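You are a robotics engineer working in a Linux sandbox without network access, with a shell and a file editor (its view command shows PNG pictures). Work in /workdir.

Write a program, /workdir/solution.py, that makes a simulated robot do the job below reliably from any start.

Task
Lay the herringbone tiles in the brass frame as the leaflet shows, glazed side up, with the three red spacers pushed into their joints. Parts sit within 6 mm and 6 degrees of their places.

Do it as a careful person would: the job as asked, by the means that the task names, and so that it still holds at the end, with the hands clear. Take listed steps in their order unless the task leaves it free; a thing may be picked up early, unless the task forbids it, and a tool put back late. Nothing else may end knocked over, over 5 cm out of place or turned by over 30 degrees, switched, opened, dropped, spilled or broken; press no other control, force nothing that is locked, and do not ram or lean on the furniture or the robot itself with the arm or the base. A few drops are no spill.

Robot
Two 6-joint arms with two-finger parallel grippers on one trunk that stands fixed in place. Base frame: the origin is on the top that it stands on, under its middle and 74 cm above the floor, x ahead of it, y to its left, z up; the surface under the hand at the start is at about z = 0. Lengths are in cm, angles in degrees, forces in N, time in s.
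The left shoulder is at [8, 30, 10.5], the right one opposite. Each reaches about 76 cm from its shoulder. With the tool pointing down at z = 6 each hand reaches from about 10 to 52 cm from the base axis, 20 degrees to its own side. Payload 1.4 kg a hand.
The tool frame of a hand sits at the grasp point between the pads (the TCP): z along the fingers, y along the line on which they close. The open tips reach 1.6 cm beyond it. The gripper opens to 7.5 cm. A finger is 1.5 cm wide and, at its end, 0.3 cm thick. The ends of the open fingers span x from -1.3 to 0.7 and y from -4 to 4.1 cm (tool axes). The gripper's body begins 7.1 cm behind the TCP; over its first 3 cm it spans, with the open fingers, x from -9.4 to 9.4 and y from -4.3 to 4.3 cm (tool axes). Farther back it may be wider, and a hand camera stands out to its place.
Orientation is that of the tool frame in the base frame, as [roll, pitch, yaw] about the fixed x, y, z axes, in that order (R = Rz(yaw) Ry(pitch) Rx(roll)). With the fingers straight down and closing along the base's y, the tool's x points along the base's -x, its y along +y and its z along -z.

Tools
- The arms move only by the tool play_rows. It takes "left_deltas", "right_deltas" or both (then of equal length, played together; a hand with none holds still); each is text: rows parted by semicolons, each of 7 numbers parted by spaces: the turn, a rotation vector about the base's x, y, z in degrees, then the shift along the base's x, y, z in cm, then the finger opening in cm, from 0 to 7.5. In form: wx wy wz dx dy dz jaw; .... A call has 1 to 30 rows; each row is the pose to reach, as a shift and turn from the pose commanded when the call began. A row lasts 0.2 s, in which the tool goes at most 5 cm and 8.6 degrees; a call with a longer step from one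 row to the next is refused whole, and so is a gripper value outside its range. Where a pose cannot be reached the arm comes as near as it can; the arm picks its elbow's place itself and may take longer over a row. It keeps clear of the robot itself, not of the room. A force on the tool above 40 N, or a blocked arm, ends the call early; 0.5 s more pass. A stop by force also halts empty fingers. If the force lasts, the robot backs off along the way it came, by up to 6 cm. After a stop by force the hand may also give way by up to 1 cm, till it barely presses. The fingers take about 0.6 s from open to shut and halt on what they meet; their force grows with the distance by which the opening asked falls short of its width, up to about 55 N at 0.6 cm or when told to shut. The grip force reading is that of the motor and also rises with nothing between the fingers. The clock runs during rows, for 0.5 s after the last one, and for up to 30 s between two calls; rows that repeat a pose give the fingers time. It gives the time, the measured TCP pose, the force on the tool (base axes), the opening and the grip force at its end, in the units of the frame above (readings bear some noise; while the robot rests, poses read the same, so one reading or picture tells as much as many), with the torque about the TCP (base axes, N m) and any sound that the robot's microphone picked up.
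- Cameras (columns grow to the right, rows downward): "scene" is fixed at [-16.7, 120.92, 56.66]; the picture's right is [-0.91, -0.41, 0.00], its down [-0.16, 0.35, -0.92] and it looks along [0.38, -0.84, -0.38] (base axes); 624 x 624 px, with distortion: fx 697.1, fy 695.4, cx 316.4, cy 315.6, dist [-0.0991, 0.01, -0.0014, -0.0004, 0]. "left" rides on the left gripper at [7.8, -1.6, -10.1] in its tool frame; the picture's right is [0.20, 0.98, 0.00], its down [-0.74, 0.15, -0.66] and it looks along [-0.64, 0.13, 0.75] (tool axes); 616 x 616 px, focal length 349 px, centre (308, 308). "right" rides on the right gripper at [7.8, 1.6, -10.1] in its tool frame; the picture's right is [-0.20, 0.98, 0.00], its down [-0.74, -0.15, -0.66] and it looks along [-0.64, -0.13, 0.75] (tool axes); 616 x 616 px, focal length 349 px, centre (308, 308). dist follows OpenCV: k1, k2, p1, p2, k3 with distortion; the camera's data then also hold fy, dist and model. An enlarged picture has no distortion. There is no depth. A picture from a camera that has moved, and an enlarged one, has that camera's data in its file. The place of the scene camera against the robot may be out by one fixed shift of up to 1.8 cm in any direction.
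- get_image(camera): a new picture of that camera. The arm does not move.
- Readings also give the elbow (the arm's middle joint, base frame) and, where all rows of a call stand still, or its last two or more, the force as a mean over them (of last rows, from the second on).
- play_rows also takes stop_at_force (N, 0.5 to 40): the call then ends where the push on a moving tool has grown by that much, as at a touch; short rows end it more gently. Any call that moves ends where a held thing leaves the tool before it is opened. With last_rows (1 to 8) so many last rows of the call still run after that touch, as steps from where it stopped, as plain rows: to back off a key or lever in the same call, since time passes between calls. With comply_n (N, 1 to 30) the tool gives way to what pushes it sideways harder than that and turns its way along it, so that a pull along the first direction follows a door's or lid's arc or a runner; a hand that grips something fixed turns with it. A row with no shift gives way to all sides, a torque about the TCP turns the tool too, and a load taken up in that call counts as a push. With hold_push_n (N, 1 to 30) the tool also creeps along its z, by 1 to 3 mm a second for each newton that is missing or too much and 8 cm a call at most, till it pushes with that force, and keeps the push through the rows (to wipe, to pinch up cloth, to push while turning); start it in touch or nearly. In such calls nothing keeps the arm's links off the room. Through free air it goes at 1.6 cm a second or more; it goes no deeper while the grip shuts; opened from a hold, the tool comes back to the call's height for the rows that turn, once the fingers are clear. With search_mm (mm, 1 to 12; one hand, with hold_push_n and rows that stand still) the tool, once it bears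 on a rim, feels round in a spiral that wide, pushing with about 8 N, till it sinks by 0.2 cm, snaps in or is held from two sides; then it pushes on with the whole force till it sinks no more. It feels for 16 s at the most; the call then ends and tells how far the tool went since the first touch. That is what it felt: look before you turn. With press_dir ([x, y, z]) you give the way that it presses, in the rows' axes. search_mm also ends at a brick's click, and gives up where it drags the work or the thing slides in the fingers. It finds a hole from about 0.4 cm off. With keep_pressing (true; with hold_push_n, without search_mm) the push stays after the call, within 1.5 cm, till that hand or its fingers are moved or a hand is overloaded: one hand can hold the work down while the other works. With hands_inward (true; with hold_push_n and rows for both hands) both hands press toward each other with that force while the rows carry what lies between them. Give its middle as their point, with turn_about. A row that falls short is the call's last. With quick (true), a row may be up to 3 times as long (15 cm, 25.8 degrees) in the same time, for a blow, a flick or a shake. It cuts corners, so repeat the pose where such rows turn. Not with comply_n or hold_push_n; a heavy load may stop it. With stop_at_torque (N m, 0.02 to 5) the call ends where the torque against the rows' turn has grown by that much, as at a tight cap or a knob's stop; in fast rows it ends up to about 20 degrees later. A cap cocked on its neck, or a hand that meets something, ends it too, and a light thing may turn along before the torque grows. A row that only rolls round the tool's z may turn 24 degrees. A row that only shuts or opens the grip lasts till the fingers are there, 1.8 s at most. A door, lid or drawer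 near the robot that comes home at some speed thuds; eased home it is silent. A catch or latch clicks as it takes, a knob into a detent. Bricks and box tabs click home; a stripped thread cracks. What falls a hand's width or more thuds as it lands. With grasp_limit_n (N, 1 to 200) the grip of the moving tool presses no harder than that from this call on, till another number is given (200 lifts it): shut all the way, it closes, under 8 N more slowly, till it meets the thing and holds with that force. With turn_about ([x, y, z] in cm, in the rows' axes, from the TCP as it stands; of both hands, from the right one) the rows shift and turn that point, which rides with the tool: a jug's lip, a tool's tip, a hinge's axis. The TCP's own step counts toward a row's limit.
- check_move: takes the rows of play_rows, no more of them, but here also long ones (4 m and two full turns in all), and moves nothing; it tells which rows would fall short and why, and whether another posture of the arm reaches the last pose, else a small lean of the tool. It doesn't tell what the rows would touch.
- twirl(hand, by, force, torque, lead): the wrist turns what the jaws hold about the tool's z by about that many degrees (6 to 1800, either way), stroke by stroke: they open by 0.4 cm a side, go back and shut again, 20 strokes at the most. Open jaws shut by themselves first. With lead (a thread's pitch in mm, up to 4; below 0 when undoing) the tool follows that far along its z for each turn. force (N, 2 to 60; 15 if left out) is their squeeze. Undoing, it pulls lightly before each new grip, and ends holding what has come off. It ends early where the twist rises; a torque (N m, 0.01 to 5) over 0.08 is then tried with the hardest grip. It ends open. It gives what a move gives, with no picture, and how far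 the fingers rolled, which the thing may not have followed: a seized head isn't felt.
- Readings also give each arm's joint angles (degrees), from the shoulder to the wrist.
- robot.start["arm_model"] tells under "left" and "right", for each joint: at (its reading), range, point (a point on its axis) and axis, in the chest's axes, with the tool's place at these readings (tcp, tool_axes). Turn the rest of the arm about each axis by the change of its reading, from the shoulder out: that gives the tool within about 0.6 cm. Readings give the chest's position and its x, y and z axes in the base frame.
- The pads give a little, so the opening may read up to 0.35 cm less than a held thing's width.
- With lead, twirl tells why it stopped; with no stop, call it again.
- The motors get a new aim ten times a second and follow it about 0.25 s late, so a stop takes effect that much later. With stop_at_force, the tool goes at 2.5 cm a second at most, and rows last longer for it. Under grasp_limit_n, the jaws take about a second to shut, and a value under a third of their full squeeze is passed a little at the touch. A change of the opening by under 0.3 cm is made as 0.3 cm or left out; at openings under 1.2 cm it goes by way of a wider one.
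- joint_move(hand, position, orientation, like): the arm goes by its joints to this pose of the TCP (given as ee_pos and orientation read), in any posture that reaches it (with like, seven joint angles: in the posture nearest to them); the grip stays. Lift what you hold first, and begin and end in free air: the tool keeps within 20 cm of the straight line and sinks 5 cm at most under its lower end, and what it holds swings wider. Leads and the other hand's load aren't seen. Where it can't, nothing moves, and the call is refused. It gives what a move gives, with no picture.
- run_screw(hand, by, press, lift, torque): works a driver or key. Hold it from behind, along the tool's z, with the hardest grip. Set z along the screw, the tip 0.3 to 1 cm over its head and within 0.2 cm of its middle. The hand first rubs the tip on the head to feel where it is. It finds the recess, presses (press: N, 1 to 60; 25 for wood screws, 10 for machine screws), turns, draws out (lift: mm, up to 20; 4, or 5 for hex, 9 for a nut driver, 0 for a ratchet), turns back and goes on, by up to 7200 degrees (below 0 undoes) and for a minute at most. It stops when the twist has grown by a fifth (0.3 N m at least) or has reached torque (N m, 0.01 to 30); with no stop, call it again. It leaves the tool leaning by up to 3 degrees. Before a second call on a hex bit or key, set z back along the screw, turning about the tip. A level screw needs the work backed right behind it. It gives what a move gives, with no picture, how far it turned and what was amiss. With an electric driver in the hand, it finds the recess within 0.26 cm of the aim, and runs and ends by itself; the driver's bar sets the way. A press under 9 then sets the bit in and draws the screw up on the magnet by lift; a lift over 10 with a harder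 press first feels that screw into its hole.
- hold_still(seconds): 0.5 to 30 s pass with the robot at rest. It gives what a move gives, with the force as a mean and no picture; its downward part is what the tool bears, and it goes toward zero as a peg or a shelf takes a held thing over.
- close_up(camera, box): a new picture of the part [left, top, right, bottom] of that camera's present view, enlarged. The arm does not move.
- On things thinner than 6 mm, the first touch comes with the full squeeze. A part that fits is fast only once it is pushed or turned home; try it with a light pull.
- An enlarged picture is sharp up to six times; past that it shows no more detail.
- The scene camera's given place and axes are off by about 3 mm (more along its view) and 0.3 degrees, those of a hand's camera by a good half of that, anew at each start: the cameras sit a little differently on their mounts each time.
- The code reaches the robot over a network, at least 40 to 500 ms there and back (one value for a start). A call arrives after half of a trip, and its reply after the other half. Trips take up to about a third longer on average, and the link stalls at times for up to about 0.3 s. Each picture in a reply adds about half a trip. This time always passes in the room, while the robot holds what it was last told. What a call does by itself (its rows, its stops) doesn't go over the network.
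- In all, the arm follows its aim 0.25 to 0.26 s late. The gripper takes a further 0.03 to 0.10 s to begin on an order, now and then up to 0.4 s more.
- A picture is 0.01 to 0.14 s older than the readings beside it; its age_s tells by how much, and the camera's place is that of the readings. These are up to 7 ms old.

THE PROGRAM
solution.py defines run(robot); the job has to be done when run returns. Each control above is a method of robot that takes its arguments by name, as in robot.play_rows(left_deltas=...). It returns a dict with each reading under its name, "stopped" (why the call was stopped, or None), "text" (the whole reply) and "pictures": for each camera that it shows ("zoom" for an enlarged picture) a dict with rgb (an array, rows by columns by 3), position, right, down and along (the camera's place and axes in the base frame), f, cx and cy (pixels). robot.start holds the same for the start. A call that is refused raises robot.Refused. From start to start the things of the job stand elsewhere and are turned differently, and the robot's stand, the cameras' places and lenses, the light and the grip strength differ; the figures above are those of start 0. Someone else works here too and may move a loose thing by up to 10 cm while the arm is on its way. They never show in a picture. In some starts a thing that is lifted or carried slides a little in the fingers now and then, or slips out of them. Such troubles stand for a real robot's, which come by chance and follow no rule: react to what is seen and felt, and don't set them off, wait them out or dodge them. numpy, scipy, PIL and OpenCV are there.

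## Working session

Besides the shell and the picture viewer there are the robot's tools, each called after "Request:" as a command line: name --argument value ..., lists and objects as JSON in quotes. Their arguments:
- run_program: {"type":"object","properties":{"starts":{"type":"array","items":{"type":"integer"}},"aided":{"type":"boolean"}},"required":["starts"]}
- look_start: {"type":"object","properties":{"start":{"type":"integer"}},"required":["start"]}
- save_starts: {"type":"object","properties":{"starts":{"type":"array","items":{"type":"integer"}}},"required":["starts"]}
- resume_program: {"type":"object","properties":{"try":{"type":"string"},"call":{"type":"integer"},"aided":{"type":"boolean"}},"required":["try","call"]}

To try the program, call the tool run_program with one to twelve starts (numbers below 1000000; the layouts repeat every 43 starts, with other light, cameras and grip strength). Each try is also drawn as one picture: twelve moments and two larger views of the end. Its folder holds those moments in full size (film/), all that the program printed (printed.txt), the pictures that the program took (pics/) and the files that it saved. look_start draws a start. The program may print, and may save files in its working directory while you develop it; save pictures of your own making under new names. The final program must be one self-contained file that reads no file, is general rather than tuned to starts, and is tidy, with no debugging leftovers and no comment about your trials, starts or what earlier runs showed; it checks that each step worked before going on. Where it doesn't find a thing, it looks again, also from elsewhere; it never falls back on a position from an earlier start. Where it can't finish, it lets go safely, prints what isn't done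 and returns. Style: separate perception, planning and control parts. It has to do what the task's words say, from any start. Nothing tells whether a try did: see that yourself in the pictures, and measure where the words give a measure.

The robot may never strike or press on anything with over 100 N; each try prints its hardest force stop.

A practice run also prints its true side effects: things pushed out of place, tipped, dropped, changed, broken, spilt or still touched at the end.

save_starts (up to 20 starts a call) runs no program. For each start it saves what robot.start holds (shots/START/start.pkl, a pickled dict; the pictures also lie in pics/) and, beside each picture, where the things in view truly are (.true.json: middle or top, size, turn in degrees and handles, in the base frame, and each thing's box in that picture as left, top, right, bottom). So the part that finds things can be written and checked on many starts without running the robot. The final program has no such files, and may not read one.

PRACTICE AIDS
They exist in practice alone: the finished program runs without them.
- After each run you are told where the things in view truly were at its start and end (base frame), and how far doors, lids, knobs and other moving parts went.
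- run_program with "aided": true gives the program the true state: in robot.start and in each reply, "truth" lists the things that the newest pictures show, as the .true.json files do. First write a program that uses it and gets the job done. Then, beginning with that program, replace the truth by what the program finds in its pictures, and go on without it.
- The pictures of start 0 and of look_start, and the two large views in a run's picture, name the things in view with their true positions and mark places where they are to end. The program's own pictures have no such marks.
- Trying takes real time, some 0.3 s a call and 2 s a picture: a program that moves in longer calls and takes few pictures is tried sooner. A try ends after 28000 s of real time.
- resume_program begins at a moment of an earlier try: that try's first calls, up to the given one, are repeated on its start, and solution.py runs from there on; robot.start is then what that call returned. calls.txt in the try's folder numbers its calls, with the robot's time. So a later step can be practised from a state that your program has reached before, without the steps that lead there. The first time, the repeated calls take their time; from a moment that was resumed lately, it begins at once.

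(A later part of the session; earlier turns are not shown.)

```bash
cd /workdir; cat src/p7_transfers.py src/p8_control.py
```

```text
# ======================================================================================
# Planning: grasps and transfers
# ======================================================================================

GRIP_DEPTH = 0.7
TILE_OPENINGS, TILE_RELEASE = (6.4, 5.8, 5.35), 5.35
SPACER_OPENINGS, SPACER_RELEASE = (3.4, 2.6), 3.2

# A grasp is the tool's pose in the thing's axes; lean is its angle from square to the thing.
Hold = namedtuple("Hold", "side grasp lean opening cost")
# The target is the thing's pose as it is let go; final tells whether that is at its goal.
Transfer = namedtuple("Transfer", "hold target final cost")


@lru_cache
def tile_grasps(long):
    """Grasps across a tile's width, with their leans and costs."""
    yaw, lean, offset = grid([0, 180] if long else [0, 90, 180, 270], [0, 8, 16, 24, 32, 40, -10, -22],
                             [0, -1.5, 1.5, -2.8, 2.8] if long else [0, -0.9, 0.9]).T
    turns = hand_turn(yaw, lean)
    corners = Pose(R=turns).apply(grid(FINGER[0, 1:3], [0], [TIP]))
    places = about_z(yaw)[:, :, 0] * offset[:, None] - corners.mean(1)
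    places[:, 2] = -GRIP_DEPTH - np.abs(lean) / 400 - corners[:, :, 2].min(1)
    return Pose(places, turns), lean, np.where(lean < 0, -lean / 12, (lean / 20) ** 2) + np.abs(offset) * 0.9


@lru_cache
def spacer_grasps():
    """Grasps across a spacer's knob, as low as the flange allows, with their leans and costs."""
    leans = np.array([0, 15, 30, 42, 56, 68, 78, 90, 104, -15, -30, -45, -60, -70, -80, -92, -104])
    finger = gripper_probes("left", 2 * Spacer.KNOB)[0]
    places = []
    for lean in leans:
        turn = hand_turn(0.0, lean)
        pad = turn @ [0.1, 0, TIP - (0.5 if abs(lean) < 50 else 0.35)]
        near = finger @ turn.T - pad
        places.append(UP * max(1.15, 0.55 - near[norm(near[:, :2]) < Spacer.FLANGE + 0.1, 2].min()) - pad)
    yaw, k = grid(np.arange(0, 360, 10), np.arange(len(leans))).T
    lean = leans[k.astype(int)]
    return Pose(R=about_z(yaw)) @ Pose(np.array(places)[k.astype(int)], hand_turn(0.0, lean)), lean, np.abs(lean) / 30


def strain(room, poses):
    """A cost for tool poses, and the hover above them, that lie near the joints' ends."""
    margin = np.minimum(room.margin(poses), room.margin(poses.raised(HOVER)))
    return np.where(margin > LEAST_JOINT_MARGIN, np.maximum(16 - margin, 0) ** 2 / 80, np.inf)


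def find_holds(rooms, thing, pose, angles=None):
    """The ways to take a thing that lies at a pose; with the arms' angles, near ones cost less."""
    tile = isinstance(thing, Tile)
    grasps, leans, costs = tile_grasps(thing.long) if tile else spacer_grasps()
    tools, holds = pose @ grasps, []
    for side, room in rooms.items():
        cost = costs + strain(room, tools)
        for failed in thing.failed_grasps:
            cost = cost + 4 * (norm(tools.p - failed.p) < 1.3) * (np.abs(tools.R - failed.R).max((1, 2)) < 0.3)
        if angles:
            away = np.abs(room.calibration.angles_for(tools.raised(HOVER)) - angles[side]).max(1)
            cost = cost + np.minimum(away, 14) / 14
        left = np.flatnonzero(np.isfinite(cost) & (tools.R[:, 2, 2] < -0.55))
        for rank, opening in enumerate(TILE_OPENINGS if tile else SPACER_OPENINGS):
            if not len(left):
                break
            spare = np.min([room.clearance(tools[left].raised(height), opening) for height in (0, 1.2, HOVER)], 0)
            holds += [Hold(side, grasps[k], leans[k], opening, cost[k] + 0.7 * rank + 3 * max(0.15 - room_left, 0))
                      for k, room_left in zip(left, spare) if room_left >= 0]
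            left = left[spare < 0]
    return holds


def release_pose(room, thing, grasp, goal):
    """The lowest pose of a thing above its goal at which the fingers can open, or None."""
    tile = isinstance(thing, Tile)
    for drop in np.arange(0.04, 1.15, 0.06) if tile else [0.0]:
        tool = (goal @ grasp).raised(drop)
        if room.clearance(Pose.stack([tool]), TILE_RELEASE if tile else SPACER_RELEASE)[0] >= 0.04 * tile:
            clear = room.column_clearance(tool, TILE_RELEASE if tile else SPACER_RELEASE) >= 0
            return goal.raised(drop) if clear else None
    return None


def direct_transfer(rooms, thing, holds, goals):
    """The best way to take a thing straight to one of its goal's equivalent poses, or None."""
    options = []
    for side, room in rooms.items():
        own = [hold for hold in holds if hold.side == side and -32 < hold.lean < 26]
        for goal in goals if own else []:
            strains = strain(room, goal @ Pose.stack([hold.grasp for hold in own]))
            options += [(hold.cost + extra, hold, goal) for hold, extra in zip(own, strains) if np.isfinite(extra)]
    for cost, hold, goal in sorted(options, key=lambda option: option[0])[:60]:
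        if target := release_pose(rooms[hold.side], thing, hold.grasp, goal):
            return Transfer(hold, target, True, cost)
    return None


def free_spots(world, thing):
    """Places on the bare table, and how much room there is around each."""
    spots = grid(np.arange(6, 52, 2.0), np.arange(-60, 61, 2.0), [0.5])
    room = np.min([box.distance(spots) for box in world.obstacles([thing]) + ROBOT_BOXES], 0)
    inside = np.array([cv2.pointPolygonTest(world.table, (x, y), True) for x, y, _ in spots])
    room = np.minimum(room, inside + 3)
    return spots[room > 2.8] * [1, 1, 0], room[room > 2.8]


def footprint_room(room, thing, pose):
    """The distance from a thing at a pose to the nearest other thing."""
    points = pose.apply(thing.hull)
    return np.min([box.distance(points).min(-1) for box in room.boxes], 0)


def resting_choices(thing, hold):
    """The leans of the tool at which a held thing can be set down, with a cost for each.

    A spacer that is let go at under about 50 degrees rights itself; else it has to be laid down.
    """
    if isinstance(thing, Tile):
        return [(np.clip(hold.lean, -22, 40), 0.0)]
    leans = np.clip(hold.lean, [-26, -15, 0, 0], [38, 30, 20, 8])
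    choices = {lean: abs(hold.lean - lean) / 18 for lean in leans if abs(hold.lean - lean) < 53}
    lying = hold.lean - np.sign(hold.lean) * 108
    return list(choices.items()) + [(lying, 14.0)] * bool(-26 < lying < 42)


def staged_transfer(world, rooms, thing, holds, goals):
    """The best way to set a thing down where it can be taken up better, or None."""
    tile = isinstance(thing, Tile)
    spots, space = free_spots(world, thing)
    if not len(spots):
        return None
    reach = {side: norm(spots[:, :2] - shoulder(side)[:2]) for side in SIGN}
    stretch = {side: norm(goals[0].p[:2] - shoulder(side)[:2]) for side in SIGN}
    onward = np.min([np.maximum(np.abs(reach[side] - 31) - 7, 0) ** 2 / 30 + np.maximum(stretch[side] - 44, 0) ** 2 / 25
                     for side in SIGN], 0)
    onward = onward + np.maximum((7.5 if tile and thing.long else 6.0) - space, 0) * 0.6
    options = []
    for side, room in rooms.items():
        kinds = {}
        for hold in sorted((hold for hold in holds if hold.side == side), key=lambda hold: -hold.cost):
            kinds[hold.lean] = hold
        near = np.argsort(onward + np.maximum(reach[side] - 44, 0) / 4 + np.maximum(24 - reach[side], 0) / 4)[:120]
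        k, turn = grid(near, np.arange(-90, 91, 30)).T
        k = k.astype(int)
        yaw = heading(spots[k] - shoulder(side)) + turn
        for hold in kinds.values():
            for lean, extra in resting_choices(thing, hold):
                poses = set_down(thing, spots[k], hand_turn(yaw, lean) @ hold.grasp.R.T)
                cost = hold.cost + extra + onward[k] + strain(room, poses @ hold.grasp) + np.abs(turn) / 200
                if extra > 10:
                    cost += (90 - np.abs(turn)) / 30 + np.abs(reach[side][k] - 30) / 4
                options += [(cost[i], hold, poses[i]) for i in np.argsort(cost)[:150] if np.isfinite(cost[i])]
    fallback, trials = None, 0
    for cost, hold, pose in sorted(options, key=lambda option: option[0])[:400]:
        room = rooms[hold.side]
        if (footprint_room(room, thing, pose) < (1.2 if tile else 1.8)
                or room.column_clearance(pose @ hold.grasp, TILE_OPENINGS[0] if tile else SPACER_OPENINGS[0]) < 0):
            continue
        transfer, trials = Transfer(hold, pose, False, cost + 5), trials + 1
        if not tile or direct_transfer(rooms, thing, find_holds(rooms, thing, pose), goals):
            return transfer
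        fallback = fallback or transfer
        if trials > 8:
            break
    return fallback


def set_down(thing, spots, turns):
    """Poses of a thing that just touch the table at some spots."""
    lowest = Pose(R=turns).apply(thing.hull)[..., 2].min(-1)
    return Pose(spots + UP * (0.05 - lowest)[..., None], turns)


def plan_transfer(world, rooms, thing, holds, goals, final=True):
    """The next move of a thing on the way to its goal, or only to a handy place; None if there is none."""
    direct = direct_transfer(rooms, thing, holds, goals) if final else None
    if direct and direct.cost < 6.5:
        return direct
    staged = staged_transfer(world, rooms, thing, holds, goals)
    return min(filter(None, (direct, staged)), key=lambda transfer: transfer.cost, default=None)


def present_hold(side, thing):
    """The hold on a thing whose pose is given in the tool's axes."""
    grasp = thing.pose.inverse
    return Hold(side, grasp, np.degrees(np.arctan2(-grasp.R[2, 0], -grasp.R[2, 2])), None, 0.0)


# ======================================================================================
# Planning: sliding a tile under the fingertips, and fitting parts into their gaps
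# ======================================================================================

SLIDE_OPENING = 2.0
# Touch is the tool's pose in the tile's axes; the target is the tile's pose at the end.
Slide = namedtuple("Slide", "side touch target cost")


def touches(side, tile):
    """Tool poses with both fingertips on a tile's face, in the tile's axes, and their costs."""
    x, y, turn, lean = grid([0, -2, 2, -3.3, 3.3] if tile.long else [0, -0.9, 0.9], [0, -0.9, 0.9],
                            [0, -25, 25, -60, 60, -90, 90], [0, 14, 26, 36, 44]).T
    turns = hand_turn(heading(tile.pose.p - shoulder(side)) + turn - tile.pose.yaw, lean)
    corners = Pose(R=turns).apply(grid(FINGER[0, 1:3], [0], [TIP]))
    lowest = np.where((lean > 0)[:, None], corners[np.arange(len(x)), corners[:, :, 2].argmin(1)], corners.mean(1))
    return Pose(np.stack([x, y, 0 * x], 1) - lowest, turns), np.hypot(x, y) / 2 + np.abs(turn) / 100 + lean / 30


def plan_slide(rooms, tile, targets, costs):
    """The best way to slide a tile to one of some poses, or None."""
    options = []
    for side, room in rooms.items():
        touch, cost = touches(side, tile)
        cost = cost + strain(room, tile.pose @ touch)
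        usable = np.flatnonzero(np.isfinite(cost))
        options += [Slide(side, touch[k], target, cost[k] + extra + more) for target, extra in zip(targets, costs)
                    for k, more in zip(usable, strain(room, target @ touch[usable])) if np.isfinite(more)]
    for slide in sorted(options, key=lambda option: option.cost)[:300]:
        start, end = tile.pose @ slide.touch, slide.target @ slide.touch
        way = Pose.stack([start.nudged(share * start.step_to(end)).raised(0.15) for share in np.linspace(0, 1, 5)])
        room = rooms[slide.side]
        if room.clearance(way, SLIDE_OPENING).min() > 0 and room.column_clearance(way[0], SLIDE_OPENING) > 0:
            return slide
    return None


def plan_fetch(rooms, tile):
    """A slide that brings a tile which can't be grasped nearer and into the open, or None."""
    room = rooms["left"]
    way, length = grid(np.arange(0, 360, 20), [2.5, 5, 8, 11]).T
    shifts = about_z(way)[:, :, 0] * length[:, None]
    start = footprint_room(room, tile, tile.pose)
    passing = np.min([footprint_room(room, tile, tile.pose.shifted(shifts * share))
                      for share in np.linspace(0.125, 1, 8)], 0)

    def drawback(poses):
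        reach = np.min([norm((poses.p - shoulder(side))[..., :2]) for side in SIGN], 0)
        return np.maximum(np.abs(reach - 31) - 10, 0) + 2 * np.maximum(2.5 - footprint_room(room, tile, poses), 0)

    targets = tile.pose.shifted(shifts)
    gain = drawback(tile.pose) - drawback(targets)
    useful = np.flatnonzero((passing > min(start - 0.05, 0.4)) & (gain > 0.8))
    useful = useful[np.argsort(-gain[useful])[:12]]
    return plan_slide(rooms, tile, targets[useful], length[useful] / 10 - gain[useful]) if len(useful) else None


def centred(pose, points, boxes, gap):
    """The pose near a given one at which some points best keep a gap from boxes all round."""
    def moved(step):
        return pose.nudged(np.array([step[0], step[1], 0, 0, 0, step[2]]))

    def misfit(step):
        placed = moved(step).apply(points)
        return np.concatenate([np.maximum(gap - box.distance(placed), 0) for box in near] + [step * [0.4, 0.4, 0.05]])

    near = [box for box in boxes if box.distance(pose.apply(points)).min() < 1]
    return moved(least_squares(misfit, np.zeros(3), bounds=([-0.3, -0.3, -3], [0.3, 0.3, 3]), diff_step=1e-3).x)


class Panel:
    """The pattern in the frame: the parts' places, and which parts lie in them."""
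    SHIFT, TURN = 0.52, 5.2

    def __init__(self, world):
        self.world = world

    def nominal(self, place):
        return self.world.frame.pose @ cell_pose(place.row, place.column, LAID_TOP, place.yaw)

    def goal(self, place):
        """A part's pose, set midway between its neighbours as they lie."""
        laid = {tile.slot: tile for tile in self.world.tiles if tile.slot}
        boxes = [box for slot in SLOTS if slot != place
                 for box in (laid.get(slot) or Tile(slot.colour, slot.long, self.nominal(slot))).boxes()]
        if isinstance(place, Junction):
            points = np.vstack([grid([0], [-0.9, -0.6, 0.6, 0.9], [-0.4]), grid([0.6, 0.9], [0], [-0.4])])
        else:
            points = Tile(place.colour, place.long, None).edges().points[1::3] * [1, 1, 0] - UP * 0.6
        return centred(self.nominal(place), points, boxes + self.world.frame.boxes()[:4], JOINT + 0.1)

    def goals(self, place):
        """The poses that a part's symmetry makes equal to its goal."""
        period = 360 if isinstance(place, Junction) else 180 if place.long else 90
        goal = self.goal(place)
        return [goal @ Pose(R=about_z(yaw)) for yaw in np.arange(0.0, 360, period)]

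    def offset(self, thing, place):
        """The step from a place to a part, in the place's axes."""
        nominal = self.nominal(place)
        return Pose().step_to(nominal.inverse @ (thing.aligned(nominal) if isinstance(thing, Tile) else thing.pose))

    def near(self, thing, place, shift, turn):
        if isinstance(thing, Tile) != isinstance(place, Slot) or (isinstance(thing, Tile) and not thing.like(place)):
            return False
        offset = self.offset(thing, place)
        return norm(offset[:2]) < shift and abs(offset[5]) < turn

    def take_stock(self):
        """Notes for each part the place in which it lies."""
        for tile in self.world.tiles:
            lies_flat = tile.flat and abs(tile.pose.p[2] - LAID_TOP) < 0.2
            tile.slot = next((slot for slot in SLOTS if lies_flat and self.near(tile, slot, self.SHIFT, self.TURN)), None)
        for spacer in self.world.spacers:
            stands = spacer.measured and spacer.pose.tilt < 12 and spacer.pose.p[2] < LAID_TOP + Spacer.BLADE - 0.2
            spacer.junction = next((junction for junction in JUNCTIONS
                                    if stands and self.near(spacer, junction, 0.7, 20)), None)

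    def empty(self, places):
        taken = [tile.slot for tile in self.world.tiles] + [spacer.junction for spacer in self.world.spacers]
        return [place for place in places if place not in taken]

    def crooked(self, tile):
        """Whether a laid tile takes up so much of a joint that its neighbour may not fit."""
        step = Pose().step_to(self.goal(tile.slot).inverse @ tile.aligned(self.nominal(tile.slot)))
        return (np.abs(step[:2]) + np.radians(abs(step[5])) * tile.half[1::-1]).max() > 0.27

    def over_frame(self, thing):
        local = self.world.frame.pose.local(thing.pose.apply(thing.hull))
        return np.abs(local[:, :2]).max(1).min() < RIM_OUTER + 0.6

    def missing(self):
        """The kinds of parts of which the map has too few."""
        kinds = [str(Tile(slot.colour, slot.long, None)) for slot in SLOTS] + ["spacer"] * len(JUNCTIONS)
        known = [str(thing) for thing in self.world.things]
        return sorted({kind for kind in kinds if known.count(kind) < kinds.count(kind)})

# ======================================================================================
# Control
# ======================================================================================

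class Setback(Exception):
    """A step that didn't work out; the job looks again and plans anew."""


class Arm:
    """One arm. Poses given to it are true ones; it steers by the difference from its readings.

    The soft joints trail the command. That lag is made up for only as far as friction explains
    it, so that an arm that has met something doesn't wind up against it.
    """
    ROW_SHIFT, ROW_TURN = 3.6, 7.0
    FRICTION_SHIFT, FRICTION_TURN = 0.6, 1.0

    def __init__(self, robot, side, world):
        self.robot, self.side, self.world = robot, side, world
        self.optics = Optics(side)
        self.jaw, self.held, self.parked = WIDE_OPEN, None, False
        self.residual = np.zeros(6)
        self.read(robot.start)
        self.command = self.reading

    def read(self, reply):
        turn = Rotation.from_euler("xyz", reply[f"{self.side}_orientation"], degrees=True).as_matrix()
        self.reading = Pose(reply[f"{self.side}_ee_pos"], turn)
        self.q = joint_angles(self.side, self.reading)
        self.gap = reply[f"{self.side}_finger_gap"]
        self.force = np.array(reply[f"{self.side}_wrist_force"])

    @property
    def calibration(self):
        return self.world.belief.calibration[self.side]

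    @property
    def tool(self):
        """The true pose of the tool, as the readings and the last picture tell it."""
        return self.calibration.true_pose(self.q).nudged(self.residual)

    def seen_at(self, tool):
        self.residual = self.calibration.true_pose(self.q).step_to(tool)

    @property
    def lag(self):
        return self.reading.step_to(self.command)

    @property
    def friction_lag(self):
        lag = self.lag.reshape(2, 3)
        most = np.array([self.FRICTION_SHIFT, self.FRICTION_TURN])
        return (unit(lag) * np.minimum(norm(lag), most)[:, None]).ravel()

    def play(self, commands, jaw=None, **options):
        """Plays a row for each commanded pose; gives the reason if the robot stopped early."""
        self.jaw, self.parked = self.jaw if jaw is None else jaw, False
        steps = [self.command.step_to(command) for command in commands]
        rows = "; ".join(" ".join(f"{value:.3f}" for value in (*step[3:], *step[:3], self.jaw)) for step in steps)
        try:
            reply = self.robot.play_rows(**{f"{self.side}_deltas": rows}, **options)
        except self.robot.Refused as refusal:
            raise Setback(f"a move of the {self.side} arm was refused ({refusal})") from refusal
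        self.read(reply)
        self.command = self.reading if reply["stopped"] else commands[-1]
        return reply["stopped"]

    def follow(self, way, jaw=None, pace=1.0):
        """Goes along joint readings through free air, setting off and arriving gently."""
        way = np.vstack([joint_angles(self.side, self.command), way])
        poses = tool_pose(self.side, way)
        lengths = [max(norm(step[:3]) / self.ROW_SHIFT, norm(step[3:]) / self.ROW_TURN, 1e-6)
                   for step in (poses[k].step_to(poses[k + 1]) for k in range(len(way) - 1))]
        marks = np.r_[0, np.cumsum(lengths)] / pace
        speeds = np.ones(int(np.ceil(marks[-1] + 1.0)))
        speeds[[0, -1]] = 0.5
        times = np.cumsum(speeds) / speeds.sum() * marks[-1]
        postures = np.stack([np.interp(times, marks, joint) for joint in way.T], 1)
        for part in np.array_split(postures, -(-len(postures) // 30)):
            stopped = self.play(list(tool_pose(self.side, part)), jaw)
            if stopped or norm(self.lag[:3]) > 2.5:
                raise Setback(f"the {self.side} arm stopped on its way ({stopped})")
        self.command = self.reading.nudged(self.friction_lag)

    def reading_for(self, target):
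        return tool_pose(self.side, self.calibration.angles_for(target.nudged(-self.residual)))

    def glide(self, target, jaw=None, pace=1.0, **options):
        """Goes straight to a pose; gives the reason if the robot stopped early."""
        step = self.command.step_to(self.reading_for(target).nudged(self.friction_lag))
        count = min(int(max(norm(step[:3]) / 1.5, norm(step[3:]) / 5) / pace) + 1, 29)
        shares = np.r_[np.linspace(0, 1, count + 1)[1:], 1]
        return self.play([self.command.nudged(share * step) for share in shares], jaw, **options)

    def error(self, target):
        """How far the fingertips are from where a pose has them, and the turn that is missing."""
        step = self.tool.step_to(target)
        return target.apply(UP * TIP) - self.tool.apply(UP * TIP), step[3:]

    def settle(self, target, tolerance=0.05, tries=4):
        """Works against the joints' friction till the tool is at a pose."""
        for _ in range(tries):
            shift, turn = self.error(target)
            if norm(shift) < tolerance and norm(turn) < 8 * tolerance:
                break
            if stopped := self.glide(target):
                raise Setback(f"the {self.side} arm stopped ({stopped})")

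    def set_jaw(self, jaw):
        self.play([self.command], jaw)

    def push(self, shift, turn=(0.0, 0.0, 0.0)):
        """Moves the command slowly by a step, whatever the tool does."""
        step = np.r_[shift, turn]
        count = min(int(max(norm(shift) / 0.6, norm(turn) / 3)) + 1, 29)
        shares = np.r_[np.linspace(0, 1, count + 1)[1:], 1]
        if stopped := self.play([self.command.nudged(share * step) for share in shares]):
            raise Setback(f"the {self.side} arm stopped ({stopped})")

    def ease_off(self):
        """Takes back the part of the command that only presses on something."""
        if norm(self.lag[:3]) > 0.45:
            self.push(*(-self.lag * (1 - 0.2 / norm(self.lag[:3]))).reshape(2, 3))


class Rig:
    """The robot as a whole: moves that keep clear of things, and pictures that go into the map."""
    PARK = (60, 11, 15, 25, 10)

    def __init__(self, robot, world):
        self.robot, self.world = robot, world
        self.arms = {side: Arm(robot, side, world) for side in SIGN}

    @property
    def angles(self):
        return {side: arm.q for side, arm in self.arms.items()}

    def room(self, side, without=()):
        return Room(side, self.world, self.angles, without)

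    def rooms(self, without=()):
        return {side: self.room(side, without) for side in SIGN}

    def travel(self, arm, target, jaw=None):
        """Takes an arm to a pose in free air, with the other one out of the way."""
        for other in self.arms.values():
            if other is not arm:
                self.park(other)
        self.move(arm, target, jaw)

    def move(self, arm, target, jaw=None):
        load = np.vstack([box.corners for box in arm.held.boxes()]) if arm.held else None
        way = self.room(arm.side).route(arm.q, target, round(arm.gap, 1) if arm.held else WIDE_OPEN, load)
        if way is None:
            raise Setback(f"no clear way for the {arm.side} arm")
        if np.abs(way[-1] - arm.q).max() > 12:
            arm.residual = np.zeros(6)
        arm.follow(way, jaw, 0.75 if arm.held else 1.0)

    def park(self, arm):
        if not arm.parked:
            self.move(arm, arm.calibration.true_pose(joint_angles(arm.side, polar_pose(arm.side, *self.PARK))))
            arm.parked = True

    def picture(self, arm):
        data = self.robot.get_image(camera=arm.side)["pictures"][arm.side]
        return Picture(data, arm.optics, self.angles, arm.gap)

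    def enlarged(self, arm, camera, point, half):
        """An enlarged picture of the surroundings, half cm each way, of a point."""
        centre, depth = camera.project(point)
        size = 2 * camera.centre.mean()
        reach = np.clip(half * camera.f / depth, size / 12, size / 3)
        centre = np.clip(centre, reach, size - reach)
        box = [int(value) for value in (*(centre - reach), *(centre + reach))]
        data = self.robot.close_up(camera=arm.side, box=box)["pictures"]["zoom"]
        return Picture(data, arm.optics, self.angles, arm.gap)

    def look(self, arm, picture=None):
        """Takes a picture into the map; gives its view and the things seen in it."""
        view, seen = self.world.digest(picture or self.picture(arm), arm.held)
        arm.seen_at(view.tool)
        return view, seen
```

```bash
cd /workdir; cat src/p9_hands.py src/pa_job.py
```

```text
# ======================================================================================
# Control: taking, setting down and pushing things
# ======================================================================================

class Hands:
    """The handling steps; each checks its outcome and raises a Setback if it has failed."""
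    SLIDE_PRESS = 0.8

    def __init__(self, rig):
        self.rig, self.world = rig, rig.world

    def inspect(self, arm, thing):
        """Measures a resting thing from where the arm is; tells whether it showed well enough."""
        view, seen = self.rig.look(arm)
        if isinstance(thing, Tile) or thing not in seen:
            return thing in seen
        enlarged = self.rig.enlarged(arm, view.camera, thing.middle, 2.9)
        return self.world.measure_spacer(thing, view_of(enlarged, view.tool))

    def withdraw(self, arm, height=HOVER):
        """Goes straight up, or as far as the joints allow."""
        room = self.rig.room(arm.side)
        for rise in (height, height * 0.7, height * 0.4):
            if room.margin(arm.tool.raised(rise)) > 1:
                break
        arm.glide(arm.tool.raised(rise))

    def pick(self, arm, thing, hold):
        """Takes a thing from the hover above it."""
        tile = isinstance(thing, Tile)
        arm.glide((thing.pose @ hold.grasp).raised(1.4 if tile else 2.0), hold.opening)
        if hold.opening < (TILE_OPENINGS if tile else SPACER_OPENINGS)[0] and tile:
            self.rig.look(arm)
        grasp = thing.pose @ hold.grasp
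        arm.settle(grasp.raised(1.3 if tile else 1.9), 0.1, tries=2)
        stopped = arm.glide(grasp, pace=0.5)
        note("pick: down", arm.error(grasp), arm.force, stopped)  #DEV
        if stopped or norm(arm.error(grasp)[0]) > 0.42:
            thing.failed_grasps.append(grasp)
            self.world.disturb(thing)
            raise Setback(f"the fingers met something on their way down to the {thing}")
        arm.settle(grasp, 0.07, tries=2)
        arm.set_jaw(0.0)
        note("pick: shut", arm.error(grasp), arm.gap)  #DEV
        if not self.fits(arm, thing):
            arm.set_jaw(hold.opening)
            thing.failed_grasps.append(grasp)
            self.world.disturb(thing)
            raise Setback(f"the fingers didn't close on the {thing}")
        self.world.take_off(thing)
        thing.pose = arm.tool.inverse @ thing.pose
        arm.held = thing
        arm.glide(arm.tool.raised(0.8), pace=0.4)
        self.check_grip(arm)
        self.withdraw(arm, HOVER - 0.8)
        self.check_grip(arm)

    @staticmethod
    def fits(arm, thing):
        width = TILE_WIDTH if isinstance(thing, Tile) else 2 * Spacer.KNOB
        return width - 0.42 < arm.gap < width + 0.15

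    def check_grip(self, arm):
        if not self.fits(arm, arm.held):
            raise Setback(f"the {arm.held} has slipped in the fingers")

    def look_holding(self, arm):
        """Measures the held thing and the surroundings from where the arm is."""
        self.check_grip(arm)
        picture, thing = self.rig.picture(arm), arm.held
        if isinstance(thing, Tile):
            measured = measure_held_tile(picture, thing)
        else:
            measured = measure_held_spacer(self.rig.enlarged(arm, picture.camera(Pose()), thing.middle, 2.6), thing)
        seen = self.rig.look(arm, picture)[1]
        note("held", measured, thing.pose.p, rotation_vector(thing.pose.R @ DOWN), "residual", arm.residual, len(seen))  #DEV
        return measured, seen

    def let_go(self, arm, opening):
        arm.ease_off()
        thing, pose = arm.held, arm.tool @ arm.held.pose
        arm.set_jaw(opening)
        arm.held, thing.pose = None, pose
        self.world.put_on(thing)
        arm.glide(arm.tool.raised(1.0), pace=0.5)
        self.withdraw(arm, HOVER - 1.0)

    def abandon(self, arm):
        """Opens the fingers after the held thing has got away from them."""
        self.world.lose(arm.held, arm.tool.p)
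        arm.held = None
        arm.set_jaw(TILE_RELEASE)

    def carry(self, arm, target):
        self.rig.travel(arm, (target @ arm.held.pose.inverse).raised(HOVER))
        self.check_grip(arm)

    def set_aside(self, arm, target):
        """Sets the held thing down on the table."""
        thing, tile = arm.held, isinstance(arm.held, Tile)
        self.carry(arm, target)
        self.look_holding(arm)
        room = self.rig.room(arm.side)
        if not tile:
            target = set_down(thing, target.p * [1, 1, 0], arm.tool.R @ thing.pose.R)
        tool = target @ thing.pose.inverse
        if footprint_room(room, thing, target) < 0.6 or room.margin(tool) < 1 or room.clearance(
                Pose.stack([tool]), TILE_RELEASE if tile else SPACER_RELEASE)[0] < -0.25:
            raise Setback(f"there is no room for the {thing} at the chosen place")
        arm.glide(tool.raised(0.8))
        arm.glide(tool, pace=0.4)
        self.check_grip(arm)
        self.let_go(arm, TILE_OPENINGS[1] if tile else SPACER_OPENINGS[0])

    def slide(self, arm, tile, touch, goal):
        """Slides a tile under the fingertips, from the hover above it; goal gives its aim."""
        arm.glide((tile.pose @ touch).raised(0.9), SLIDE_OPENING)
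        if tile not in self.rig.look(arm)[1]:
            raise Setback(f"the {tile} doesn't show under the fingers")
        arm.settle((tile.pose @ touch).raised(0.5), 0.15, tries=2)
        arm.glide(tile.pose @ touch, pace=0.5)
        arm.push(-UP * self.SLIDE_PRESS)
        note("slide: down", arm.error(tile.pose @ touch), arm.lag[:3], arm.force)  #DEV
        for _ in range(5):
            step = tile.aligned(goal()).step_to(goal()) * [1, 1, 0, 0, 0, 1]
            note("slide", step, arm.lag[:3], arm.force, tile.pose.p)  #DEV
            if (norm(step[:2]) < 0.09 and abs(step[5]) < 1) or norm(arm.lag[:2]) > 1.8:
                break
            grip = arm.tool.inverse @ tile.pose
            move = arm.tool.step_to(tile.pose.nudged(step) @ grip.inverse)
            arm.push(move[:3], move[3:])
            tile.pose = tile.pose.nudged(tile.pose.step_to(arm.tool @ grip) * [1, 1, 0, 0, 0, 1])
            self.world.disturb(tile)
            if tile not in self.rig.look(arm)[1]:
                break
        arm.ease_off()
        self.withdraw(arm)
        self.world.disturb(tile)

    def lay(self, arm, target, goal):
        """Lowers the held tile into its place; goal gives that place as the map has it."""
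        tile = arm.held
        self.carry(arm, target)

        def aim():
            """The tool's pose for letting go, and the height of the tile's face at that."""
            measured, seen = self.look_holding(arm)
            if not measured:
                raise Setback(f"the {tile} doesn't show between the fingers")
            room = self.rig.room(arm.side)
            release = release_pose(room, tile, tile.pose.inverse, goal())
            if release is None or room.margin(release @ tile.pose.inverse) < 1:
                raise Setback(f"the {tile} can't be laid as it is held")
            return release @ tile.pose.inverse, release.p[2]

        def align(level, tolerance):
            """Brings the tile over its place at a level; tells whether it got down that far."""
            for _ in range(4):
                tool, release = aim()
                pose = tool.raised(max(level - release, 0))
                shift, turn = arm.error(pose)
                note("lay: align", round(level, 2), shift, turn, arm.lag[:3])  #DEV
                if shift[2] < -0.35 and arm.lag[2] < -0.55:
                    return False
                if norm(shift[:2]) < tolerance and abs(turn[2]) < 8 * tolerance and abs(shift[2]) < 0.15:
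                    break
                arm.settle(pose, tolerance / 2, tries=3)
            return True

        over, inside = LAID_TOP + TILE_THICK + 0.35, LAID_TOP + 0.25
        for _ in range(2):
            tool, release = aim()
            arm.glide(tool.raised(over - release))
            align(over, 0.09)
            arm.glide(arm.tool.raised(max(inside, release) - (arm.tool @ tile.pose).p[2]), pace=0.3)
            if align(inside, 0.08):
                break
            self.withdraw(arm, 2.5)
        else:
            raise Setback(f"the {tile} doesn't go down into its place")
        if release < inside:
            arm.glide(arm.tool.raised(release - inside), pace=0.3)
        self.let_go(arm, TILE_RELEASE)

    def insert(self, arm, target, goal):
        """Pushes the held spacer's blades into their joint."""
        spacer = arm.held
        self.carry(arm, target)

        def aim():
            if not (self.look_holding(arm)[0] and spacer.turn_known):
                raise Setback("the spacer doesn't show between the fingers")
            tool = goal() @ spacer.pose.inverse
            room = self.rig.room(arm.side)
            if room.margin(tool) < 1 or room.clearance(Pose.stack([tool]), SPACER_RELEASE)[0] < -0.2:
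                raise Setback("the spacer can't be put in as it is held")
            return tool

        tool, above = aim(), Spacer.BLADE + 0.25
        arm.glide(tool.raised(above + 0.8))
        arm.glide(tool.raised(above), pace=0.5)
        for _ in range(4):
            tool = aim()
            shift, turn = arm.error(tool.raised(above))
            note("insert: above", shift, turn)  #DEV
            arm.settle(tool.raised(above), 0.04)
            if norm(shift[:2]) < 0.1 and norm(turn) < 1.5:
                break
        for height in (0.65, 0.3, 0.0, -0.3):
            stopped = arm.glide(tool.raised(height), pace=0.3)
            note("insert: down", height, arm.error(tool), arm.force, arm.lag[:3], stopped)  #DEV
        for k in range(8):  #DEV
            stopped = arm.play([arm.command.raised(-0.25), arm.command.raised(-0.5)])  #DEV
            note("insert: press", arm.error(tool), arm.force, arm.lag[:3], stopped)  #DEV
            if arm.force[2] > 18: break  #DEV
        self.look_holding(arm)  #DEV
        self.let_go(arm, SPACER_RELEASE)

# ======================================================================================
# The job
# ======================================================================================

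# Azimuth, radius, height, yaw, lean and finger opening of the survey's viewpoints.
SURVEY = [(0, 29, 16, 0, 0, WIDE_OPEN), (-20, 24, 22, -30, 20, 0.3), (-40, 24, 22, -30, 20, 0.3),
          (-80, 14, 19, 30, 20, 0.3), (-100, 10, 16, -30, 20, 0.3), (-30, 12, 13, 0, 0, 0.3),
          (0, 14, 19, 30, 20, WIDE_OPEN), (20, 24, 22, 0, 20, WIDE_OPEN), (40, 18, 22, 0, 20, WIDE_OPEN),
          (*Rig.PARK, 0.3)]


class Scout:
    """Looking: the first survey, a closer look at a thing, and the search for missing ones."""

    def __init__(self, rig, hands):
        self.rig, self.hands, self.world = rig, hands, rig.world

    def survey(self):
        """Maps the table from a round of viewpoints; tells whether the frame was found."""
        def visit(arm, stop):
            arm.follow(sweep(arm.side, arm.q, joint_angles(arm.side, polar_pose(arm.side, *stop[:5]))), stop[5])

        for stop in (SURVEY[0], SURVEY[-1]):
            visit(self.rig.arms["right"], stop)
        pictures = []
        for arm in self.rig.arms.values():
            for stop in SURVEY:
                visit(arm, stop)
                pictures.append(self.rig.picture(arm))
            arm.optics.calibrate(pictures[-len(SURVEY):])
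            arm.parked = True
        return self.world.survey(pictures)

    def go_to_view(self, points, eyes):
        """Takes an arm to where it sees some points, away from the camera places in eyes."""
        favourite = next((side for side, arm in self.rig.arms.items() if not arm.parked), None)
        for side, pose in itertools.islice(viewpoints(self.rig.rooms(), points, eyes, favourite), 4):
            arm = self.rig.arms[side]
            if self.rig.room(side).route(arm.q, pose, WIDE_OPEN) is not None:
                eyes.append((pose @ arm.optics.mount).p)
                self.rig.travel(arm, pose, WIDE_OPEN)
                return arm
        return None

    def look_at(self, thing):
        """Measures a thing from up to a few viewpoints; it leaves the map if that fails."""
        eyes = []
        while len(eyes) < 3 and thing in self.world.things:
            points = (thing.pose.apply(thing.face(0)) if isinstance(thing, Tile)
                      else thing.middle + grid(*[[-1.3, 1.3]] * 3))
            arm = self.go_to_view(points, eyes)
            if arm is None:
                break
            if self.hands.inspect(arm, thing):
                return
        if thing in self.world.things:
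            self.world.lose(thing, thing.middle)
            self.world.decoys += [thing.middle] * isinstance(thing, Spacer)
        raise Setback(f"the {thing} doesn't show where it was")

    def search(self):
        """Looks at one more part of the table; tells whether there was one left."""
        world = self.world
        for box in world.fixtures + ROBOT_BOXES:
            world.unseen &= box.distance(TABLE_CELLS) > 1.5
        cells = TABLE_CELLS[world.unseen]
        if not len(cells):
            return False
        around = norm(cells[:, None] - cells) < 7
        start = world.frame.pose.p if world.lost_at is None else world.lost_at
        chosen = around[np.argmin(norm(cells - start) - 0.7 * around.sum(1))]
        world.unseen[np.flatnonzero(world.unseen)[chosen]] = False
        if arm := self.go_to_view(cells[chosen], []):
            self.rig.look(arm)
        note("search", cells[chosen].mean(0), arm and arm.side, world.unseen.sum())  #DEV
        return True


class Job:
    """Decides from the map what is to be done next, till the panel is complete."""
    MOST_STEPS, MOST_SETBACKS = 220, 45

    def __init__(self, robot):
        self.world = World()
        self.rig = Rig(robot, self.world)
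        self.hands = Hands(self.rig)
        self.scout = Scout(self.rig, self.hands)
        self.panel = Panel(self.world)
        self.searches = 0

    def run(self):
        if not self.scout.survey():
            print("Not done: the brass frame wasn't found.")
            return
        done, setbacks = False, 0
        for _ in range(self.MOST_STEPS):
            try:
                done = self.step()
            except Setback as setback:
                note("SETBACK", setback)  #DEV
                setbacks += 1
                self.recover()
            if done or setbacks > self.MOST_SETBACKS:
                break
        for arm in self.rig.arms.values():
            self.rig.park(arm)

    def step(self):
        """Does the next thing that the panel needs; tells whether nothing is left to do."""
        panel = self.panel
        panel.take_stock()
        slots, junctions = panel.empty(SLOTS), panel.empty(JUNCTIONS)
        if holding := [arm for arm in self.rig.arms.values() if arm.held]:
            self.put_away(holding[0])
        elif panel.missing() and self.scout.search():
            pass
        elif crooked := [tile for tile in self.world.tiles if tile.nudges < 3 and self.place_to_nudge(tile)]:
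            self.nudge(crooked[0])
        elif slots:
            self.fill(slots[0])
        elif junctions:
            self.fill(junctions[0])
        else:
            return True
        return False

    def recover(self):
        """Gets the hands off the table after a setback, and notes what has left their grip."""
        for arm in self.rig.arms.values():
            try:
                if arm.held:
                    arm.set_jaw(0.0)
                if arm.held and not self.hands.fits(arm, arm.held):
                    self.hands.abandon(arm)
                if arm.tool.p[2] < 7:
                    arm.ease_off()
                    self.hands.withdraw(arm)
            except Setback:
                continue

    def place_to_nudge(self, tile):
        """The place in which a tile lies crooked, or which it has just missed."""
        if tile.slot:
            return tile.slot if self.panel.crooked(tile) else None
        return next((slot for slot in self.panel.empty(SLOTS)[:1] if self.panel.near(tile, slot, 2.0, 15)), None)

    def nudge(self, tile):
        slot = self.place_to_nudge(tile)
        tile.nudges += 1
        goal = min(self.panel.goals(slot), key=lambda goal: norm(tile.pose.step_to(goal)[3:]))
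        target = tile.pose.nudged(tile.pose.step_to(goal) * [1, 1, 0, 0, 0, 1])
        slide = plan_slide(self.rig.rooms([tile]), tile, [target], [0.0])
        note("nudge", tile, self.panel.offset(tile, slot), slide and slide.cost)  #DEV
        if slide is None:
            raise Setback(f"the {tile} can't be reached to set it straight")
        self.slide(tile, slide, lambda: self.panel.goal(slot))

    def slide(self, tile, slide, goal):
        arm = self.rig.arms[slide.side]
        self.rig.travel(arm, (tile.pose @ slide.touch).raised(HOVER), WIDE_OPEN)
        before = tile.pose
        if not self.hands.inspect(arm, tile):
            self.scout.look_at(tile)
        elif norm(tile.pose.p - before.p) < 1.0:
            self.hands.slide(arm, tile, slide.touch, goal)
            self.check(arm, tile)

    def check(self, arm, thing):
        """Measures a thing that has just been let go."""
        if not self.hands.inspect(arm, thing):
            self.scout.look_at(thing)

    def loose(self):
        return [thing for thing in self.world.things if not (thing.slot if isinstance(thing, Tile) else thing.junction)]

    def place_for(self, thing):
        """The first empty place that a thing would suit."""
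        places = [slot for slot in SLOTS if thing.like(slot)] if isinstance(thing, Tile) else JUNCTIONS
        return (self.panel.empty(places) or places)[0]

    def fill(self, place):
        """Makes one move towards filling a place, clearing the frame of stray things first."""
        suited = [thing for thing in self.loose() if self.place_for(thing) == place]
        strays = [thing for thing in self.loose() if self.panel.over_frame(thing)]
        if strays:
            stray = max(strays, key=lambda thing: thing.middle[2])
            self.advance(stray, stray in suited and len(strays) == 1)
        elif suited:
            self.advance(min(suited, key=self.effort), True)
        elif self.searches < 2:
            self.searches += 1
            self.world.unseen[:], self.world.decoys = True, []
        else:
            raise Setback(f"not found: {', '.join(self.panel.missing())}")

    def effort(self, thing):
        if isinstance(thing, Spacer):
            return 3 * len(thing.failed_grasps) + norm(thing.middle - self.world.frame.pose.p) / 10 + 9 / thing.sightings
        plan = self.plan(thing, True)
        return (plan.cost if plan else 40) + 10 * len(self.resting_on(thing)) + 6 / thing.sightings

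    def resting_on(self, thing):
        """The loose things that lie on a tile or lean on it."""
        if isinstance(thing, Spacer):
            return []
        box = thing.boxes()[0]
        return [other for other in self.loose() if other is not thing
                and box.distance(other.pose.apply(other.hull)).min() < (0.15 if isinstance(other, Tile) or other.measured else 0.6)
                and (isinstance(other, Spacer) or other.pose.p[2] > thing.pose.p[2] + 0.25)]

    def plan(self, thing, final):
        rooms = self.rig.rooms([thing])
        holds = find_holds(rooms, thing, thing.pose, self.rig.angles)
        return plan_transfer(self.world, rooms, thing, holds, self.panel.goals(self.place_for(thing)), final)

    def advance(self, thing, final, helped=()):
        """Makes one move of a thing, or of another one that hinders it."""
        if isinstance(thing, Spacer) and not thing.measured:
            self.scout.look_at(thing)
        elif burdens := [other for other in self.resting_on(thing) if other not in helped]:
            self.advance(burdens[0], False, (*helped, thing))
        elif plan := self.plan(thing, final):
            self.transfer(thing, plan, final)
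        elif isinstance(thing, Tile) and (slide := plan_fetch(self.rig.rooms([thing]), thing)):
            note("fetch", thing, thing.pose.p, slide.target.p, slide.cost)  #DEV
            self.slide(thing, slide, lambda: slide.target)
        else:
            others = [other for other in self.loose() if other is not thing and other not in helped
                      and norm(other.middle - thing.middle) < 14]
            if not others:
                thing.failed_grasps.append(thing.pose)
                raise Setback(f"no way to take the {thing}")
            self.advance(min(others, key=lambda other: norm(other.middle - thing.middle)), False, (*helped, thing))

    def transfer(self, thing, plan, final):
        """Takes a thing up, after a last look from above it, and carries out the plan for it."""
        for _ in range(4):
            arm = self.rig.arms[plan.hold.side]
            self.rig.travel(arm, (thing.pose @ plan.hold.grasp).raised(HOVER), WIDE_OPEN)
            if not self.hands.inspect(arm, thing):
                self.scout.look_at(thing)
            if self.resting_on(thing) or not (plan := self.plan(thing, final)):
                return
            note("plan", thing, thing.pose.p, round(thing.pose.tilt), plan.hold.side, plan.hold[2:], plan.final, plan.target.p, round(plan.cost, 1))  #DEV
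            shift, turn = arm.error((thing.pose @ plan.hold.grasp).raised(HOVER))
            if plan.hold.side == arm.side and norm(shift) < 2.5 and norm(turn) < 16:
                break
        else:
            thing.failed_grasps.append(thing.pose @ plan.hold.grasp)
            raise Setback(f"the {thing} couldn't be approached")
        place = self.place_for(thing)
        self.hands.pick(arm, thing, plan.hold)
        if plan.final:
            fit = self.hands.lay if isinstance(thing, Tile) else self.hands.insert
            fit(arm, plan.target, lambda: min(self.panel.goals(place), key=lambda goal: norm(goal.step_to(plan.target)[3:])))
        else:
            self.hands.set_aside(arm, plan.target)
        self.check(arm, thing)
        note("PLACED" if plan.final else "staged", thing, self.panel.offset(thing, place) if plan.final else (thing.pose.p, thing.pose.tilt))  #DEV

    def put_away(self, arm):
        """Sets down a thing that is still in the hand after a setback."""
        thing = arm.held
        self.hands.look_holding(arm)
        plan = staged_transfer(self.world, self.rig.rooms(), thing, [present_hold(arm.side, thing)],
                               self.panel.goals(self.place_for(thing)))
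        if plan is None:
            raise Setback(f"there is no place for the {thing}")
        self.hands.set_aside(arm, plan.target)
        self.check(arm, thing)


def run(robot):
    Job(robot).run()
```

```bash
cd /workdir; awk '/^class Tile/,/^class Frame/' src/p2_pictures.py; awk '/^class Spacer:/,/^def /' src/p3_shapes.py | head -90; cat dev/x5.py 2>/dev/null | head -5; ls dev
```

```text
class Tile:
    """A tile; its pose is that of the middle of its glazed face, x along its length."""
    ROUNDING = 0.13
    NOISE = 0.8

    def __init__(self, colour, long, pose):
        self.colour, self.long, self.pose = colour, long, pose
        self.half = np.array([TILE_LENGTH if long else TILE_WIDTH, TILE_WIDTH, TILE_THICK]) / 2
        self.period = 180 if long else 90
        self.sightings, self.misses, self.settled, self.slot = 0, 0, True, None

    def __str__(self):
        return f"{'long' if self.long else 'square'} {self.colour} tile"

    @property
    def middle(self):
        return self.pose.p

    @property
    def flat(self):
        return self.pose.tilt < 2.5

    @property
    def hull(self):
        """Points all round the tile, in its own axes."""
        rim = self.edges().points * [1, 1, 0]
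        return np.vstack([rim[::2], self.face(0) - UP * TILE_THICK, grid([-1, 1], [-1, 1], [0]) * self.half])

    def like(self, other):
        return (self.colour, self.long) == (other.colour, other.long)

    def aligned(self, other):
        """The tile's pose, turned by its symmetry to come nearest to another pose."""
        yaw = (other.inverse @ self.pose).yaw
        return self.pose @ Pose(R=about_z(wrap(yaw, self.period) - yaw))

    def boxes(self, pose=None, margin=0.0):
        return [Box((pose or self.pose) @ Pose([0, 0, -self.half[2]]), self.half + margin)]

    def face(self, inset=0.5):
        """Points all over the glazed face, in the tile's axes."""
        x, y = self.half[:2] - inset
        return grid(np.linspace(-x, x, 9 if self.long else 5), np.linspace(-y, y, 5), [0])

    def edges(self, eye=UP, fine=False):
        """The borders of the face or, for a fine fit, the tile's outline as seen from the eye."""
        edges, radius = [], self.ROUNDING
        for side in range(4):
            across, along = self.half[side % 2] - radius, self.half[1 - side % 2] - 0.35
            count, out = 20 if along > 3 else 12, eye @ about_z(90.0 * side)[:, 0] - across
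            if not fine or out > 0:
                edges.append(straight_edge(side, across + 0.7 * radius, -0.3 * radius, along, count, 1, 0.06, 0.25))
            if fine and not 0 < out < 0.28 * eye[2]:
                level = radius - TILE_THICK if out > 0 else -radius
                x, z = radius * unit(np.array([eye[2] - level, -out]))
                edges.append(straight_edge(side, across + x, level + z, along, count, 1, 0.0, 0.55))
        return joined(edges)

    def borne_out(self, support, picture, camera, pose, blockers):
        """Whether a picture shows enough of the tile; a new one must not be part of a larger shape."""
        edges = support.sides >= 4
        shown, share = colour_share(picture, camera, self, pose, self.colour, blockers)
        if self.sightings:
            complete = edges[::2].any() and edges[1::2].any()
        else:
            complete = edges.all() or (self.long and edges.sum() == 3 and shown > 0.7)
        return complete and support.share > 0.6 and share > 0.7

    @staticmethod
    def locate_edge(picture, pixels, share):
        """The first clear change of colour on the way outwards."""
        profile = sample(picture.rgb, pixels).mean(1)
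        change = norm(np.gradient(np.log(profile + 12) @ [[2.5, 0, 0], [-2.5, -1.5, 1], [0, 1.5, 0]], axis=1))
        inner = change[:, 1:-1]
        least = np.maximum(0.017, share * inner.max(1))[:, None]
        peak = (inner >= np.maximum(change[:, :-2], change[:, 2:])) & (inner >= least)
        return steepest_near(norm(np.gradient(profile, axis=1)), peak.argmax(1) + 1), peak.any(1)


class Frame:
class Spacer:
    """A spacer; its pose lies under the middle of the flange, z up the knob, x along the T's stem."""
    KNOB, HEIGHT, FLANGE, BLADE = 0.8, 2.0, 1.4, 0.8
    GOOD_FIT, FAIR_FIT = 0.045, 0.1
    MIDDLE = np.array([0.0, 0.0, 0.7])
    BODY = [np.vstack([ring(FLANGE, 0), ring(FLANGE, 0.2), ring(KNOB, 0.4)]),
            np.vstack([ring(KNOB, 0), ring(KNOB, HEIGHT - 0.1), ring(KNOB - 0.1, HEIGHT)]),
            np.vstack([grid([-0.12, 0.12], [-0.9, 0.9], [0, -0.45]), grid([-0.05, 0.05], [-0.8, 0.8], [-BLADE])]),
            np.vstack([grid([0, 0.9], [-0.12, 0.12], [0, -0.45]), grid([0, 0.8], [-0.05, 0.05], [-BLADE])])]
    MARK = [grid([-0.125, 0.125], [-0.55, 0.55], [HEIGHT]), grid([0, 0.58], [-0.125, 0.125], [HEIGHT])]

    def __init__(self, pose):
        self.pose = pose
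        self.measured, self.turn_known = False, False
        self.sightings, self.weight, self.junction = 0, 0.0, None

    def __str__(self):
        return "spacer"

    @property
    def middle(self):
        return self.pose.apply(self.MIDDLE)

    @property
    def hull(self):
        return np.vstack(self.BODY)

    def sighted(self, middle, weight):
        """Takes a rough sighting into the mean of such, unless the pose has been measured."""
        self.sightings += 1
        if not self.measured:
            self.weight = 0.7 * self.weight + weight
            self.pose = self.pose.shifted((middle - self.middle) * weight / self.weight)

    def boxes(self, pose=None, margin=0.0):
        pose = pose or self.pose
        if not self.measured:
            return [Box(pose.raised(self.MIDDLE[2]), np.full(3, 1.6 + margin))]
        return [Box(pose @ Pose([0, 0, z]), np.array(half) + margin) for z, half in
                ((0.12, (1.3, 1.3, 0.15)), (1.0, (0.75, 0.75, 1.0)), (-0.4, (0.8, 0.8, 0.4)))]


def outline(mask, strength, unknown, count):
def experiment(robot):
    raw = robot.robot
    world = World(); rig = Rig(robot, world); rng = np.random.default_rng(int(1000 * robot.start["left_ee_pos"][2]))
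    out = []
    while len(out) < 450:
build.sh
calls.py
col.py
cov.py
cov2.py
ds.py
e.py
ed.py
fit0.pkl
fit0.py
fit1.py
hooks.py
kin.py
kin0.py
lag.py
lg.py
m.png
mont.py
ov.py
plot.py
rel.py
rp.py
show.py
sol.py
spfit.py
synth.py
t1.py
t10.py
t11.py
t2.py
t3.py
t4.py
t5.py
t6.py
t7.py
t8.py
t9.py
tmp.pkl
truth.py
x1.py
x2.py
x3.py
x4.py
x5.py
xb.sh
xlib.py
zooms.pkl
zs.py
zt.py
```

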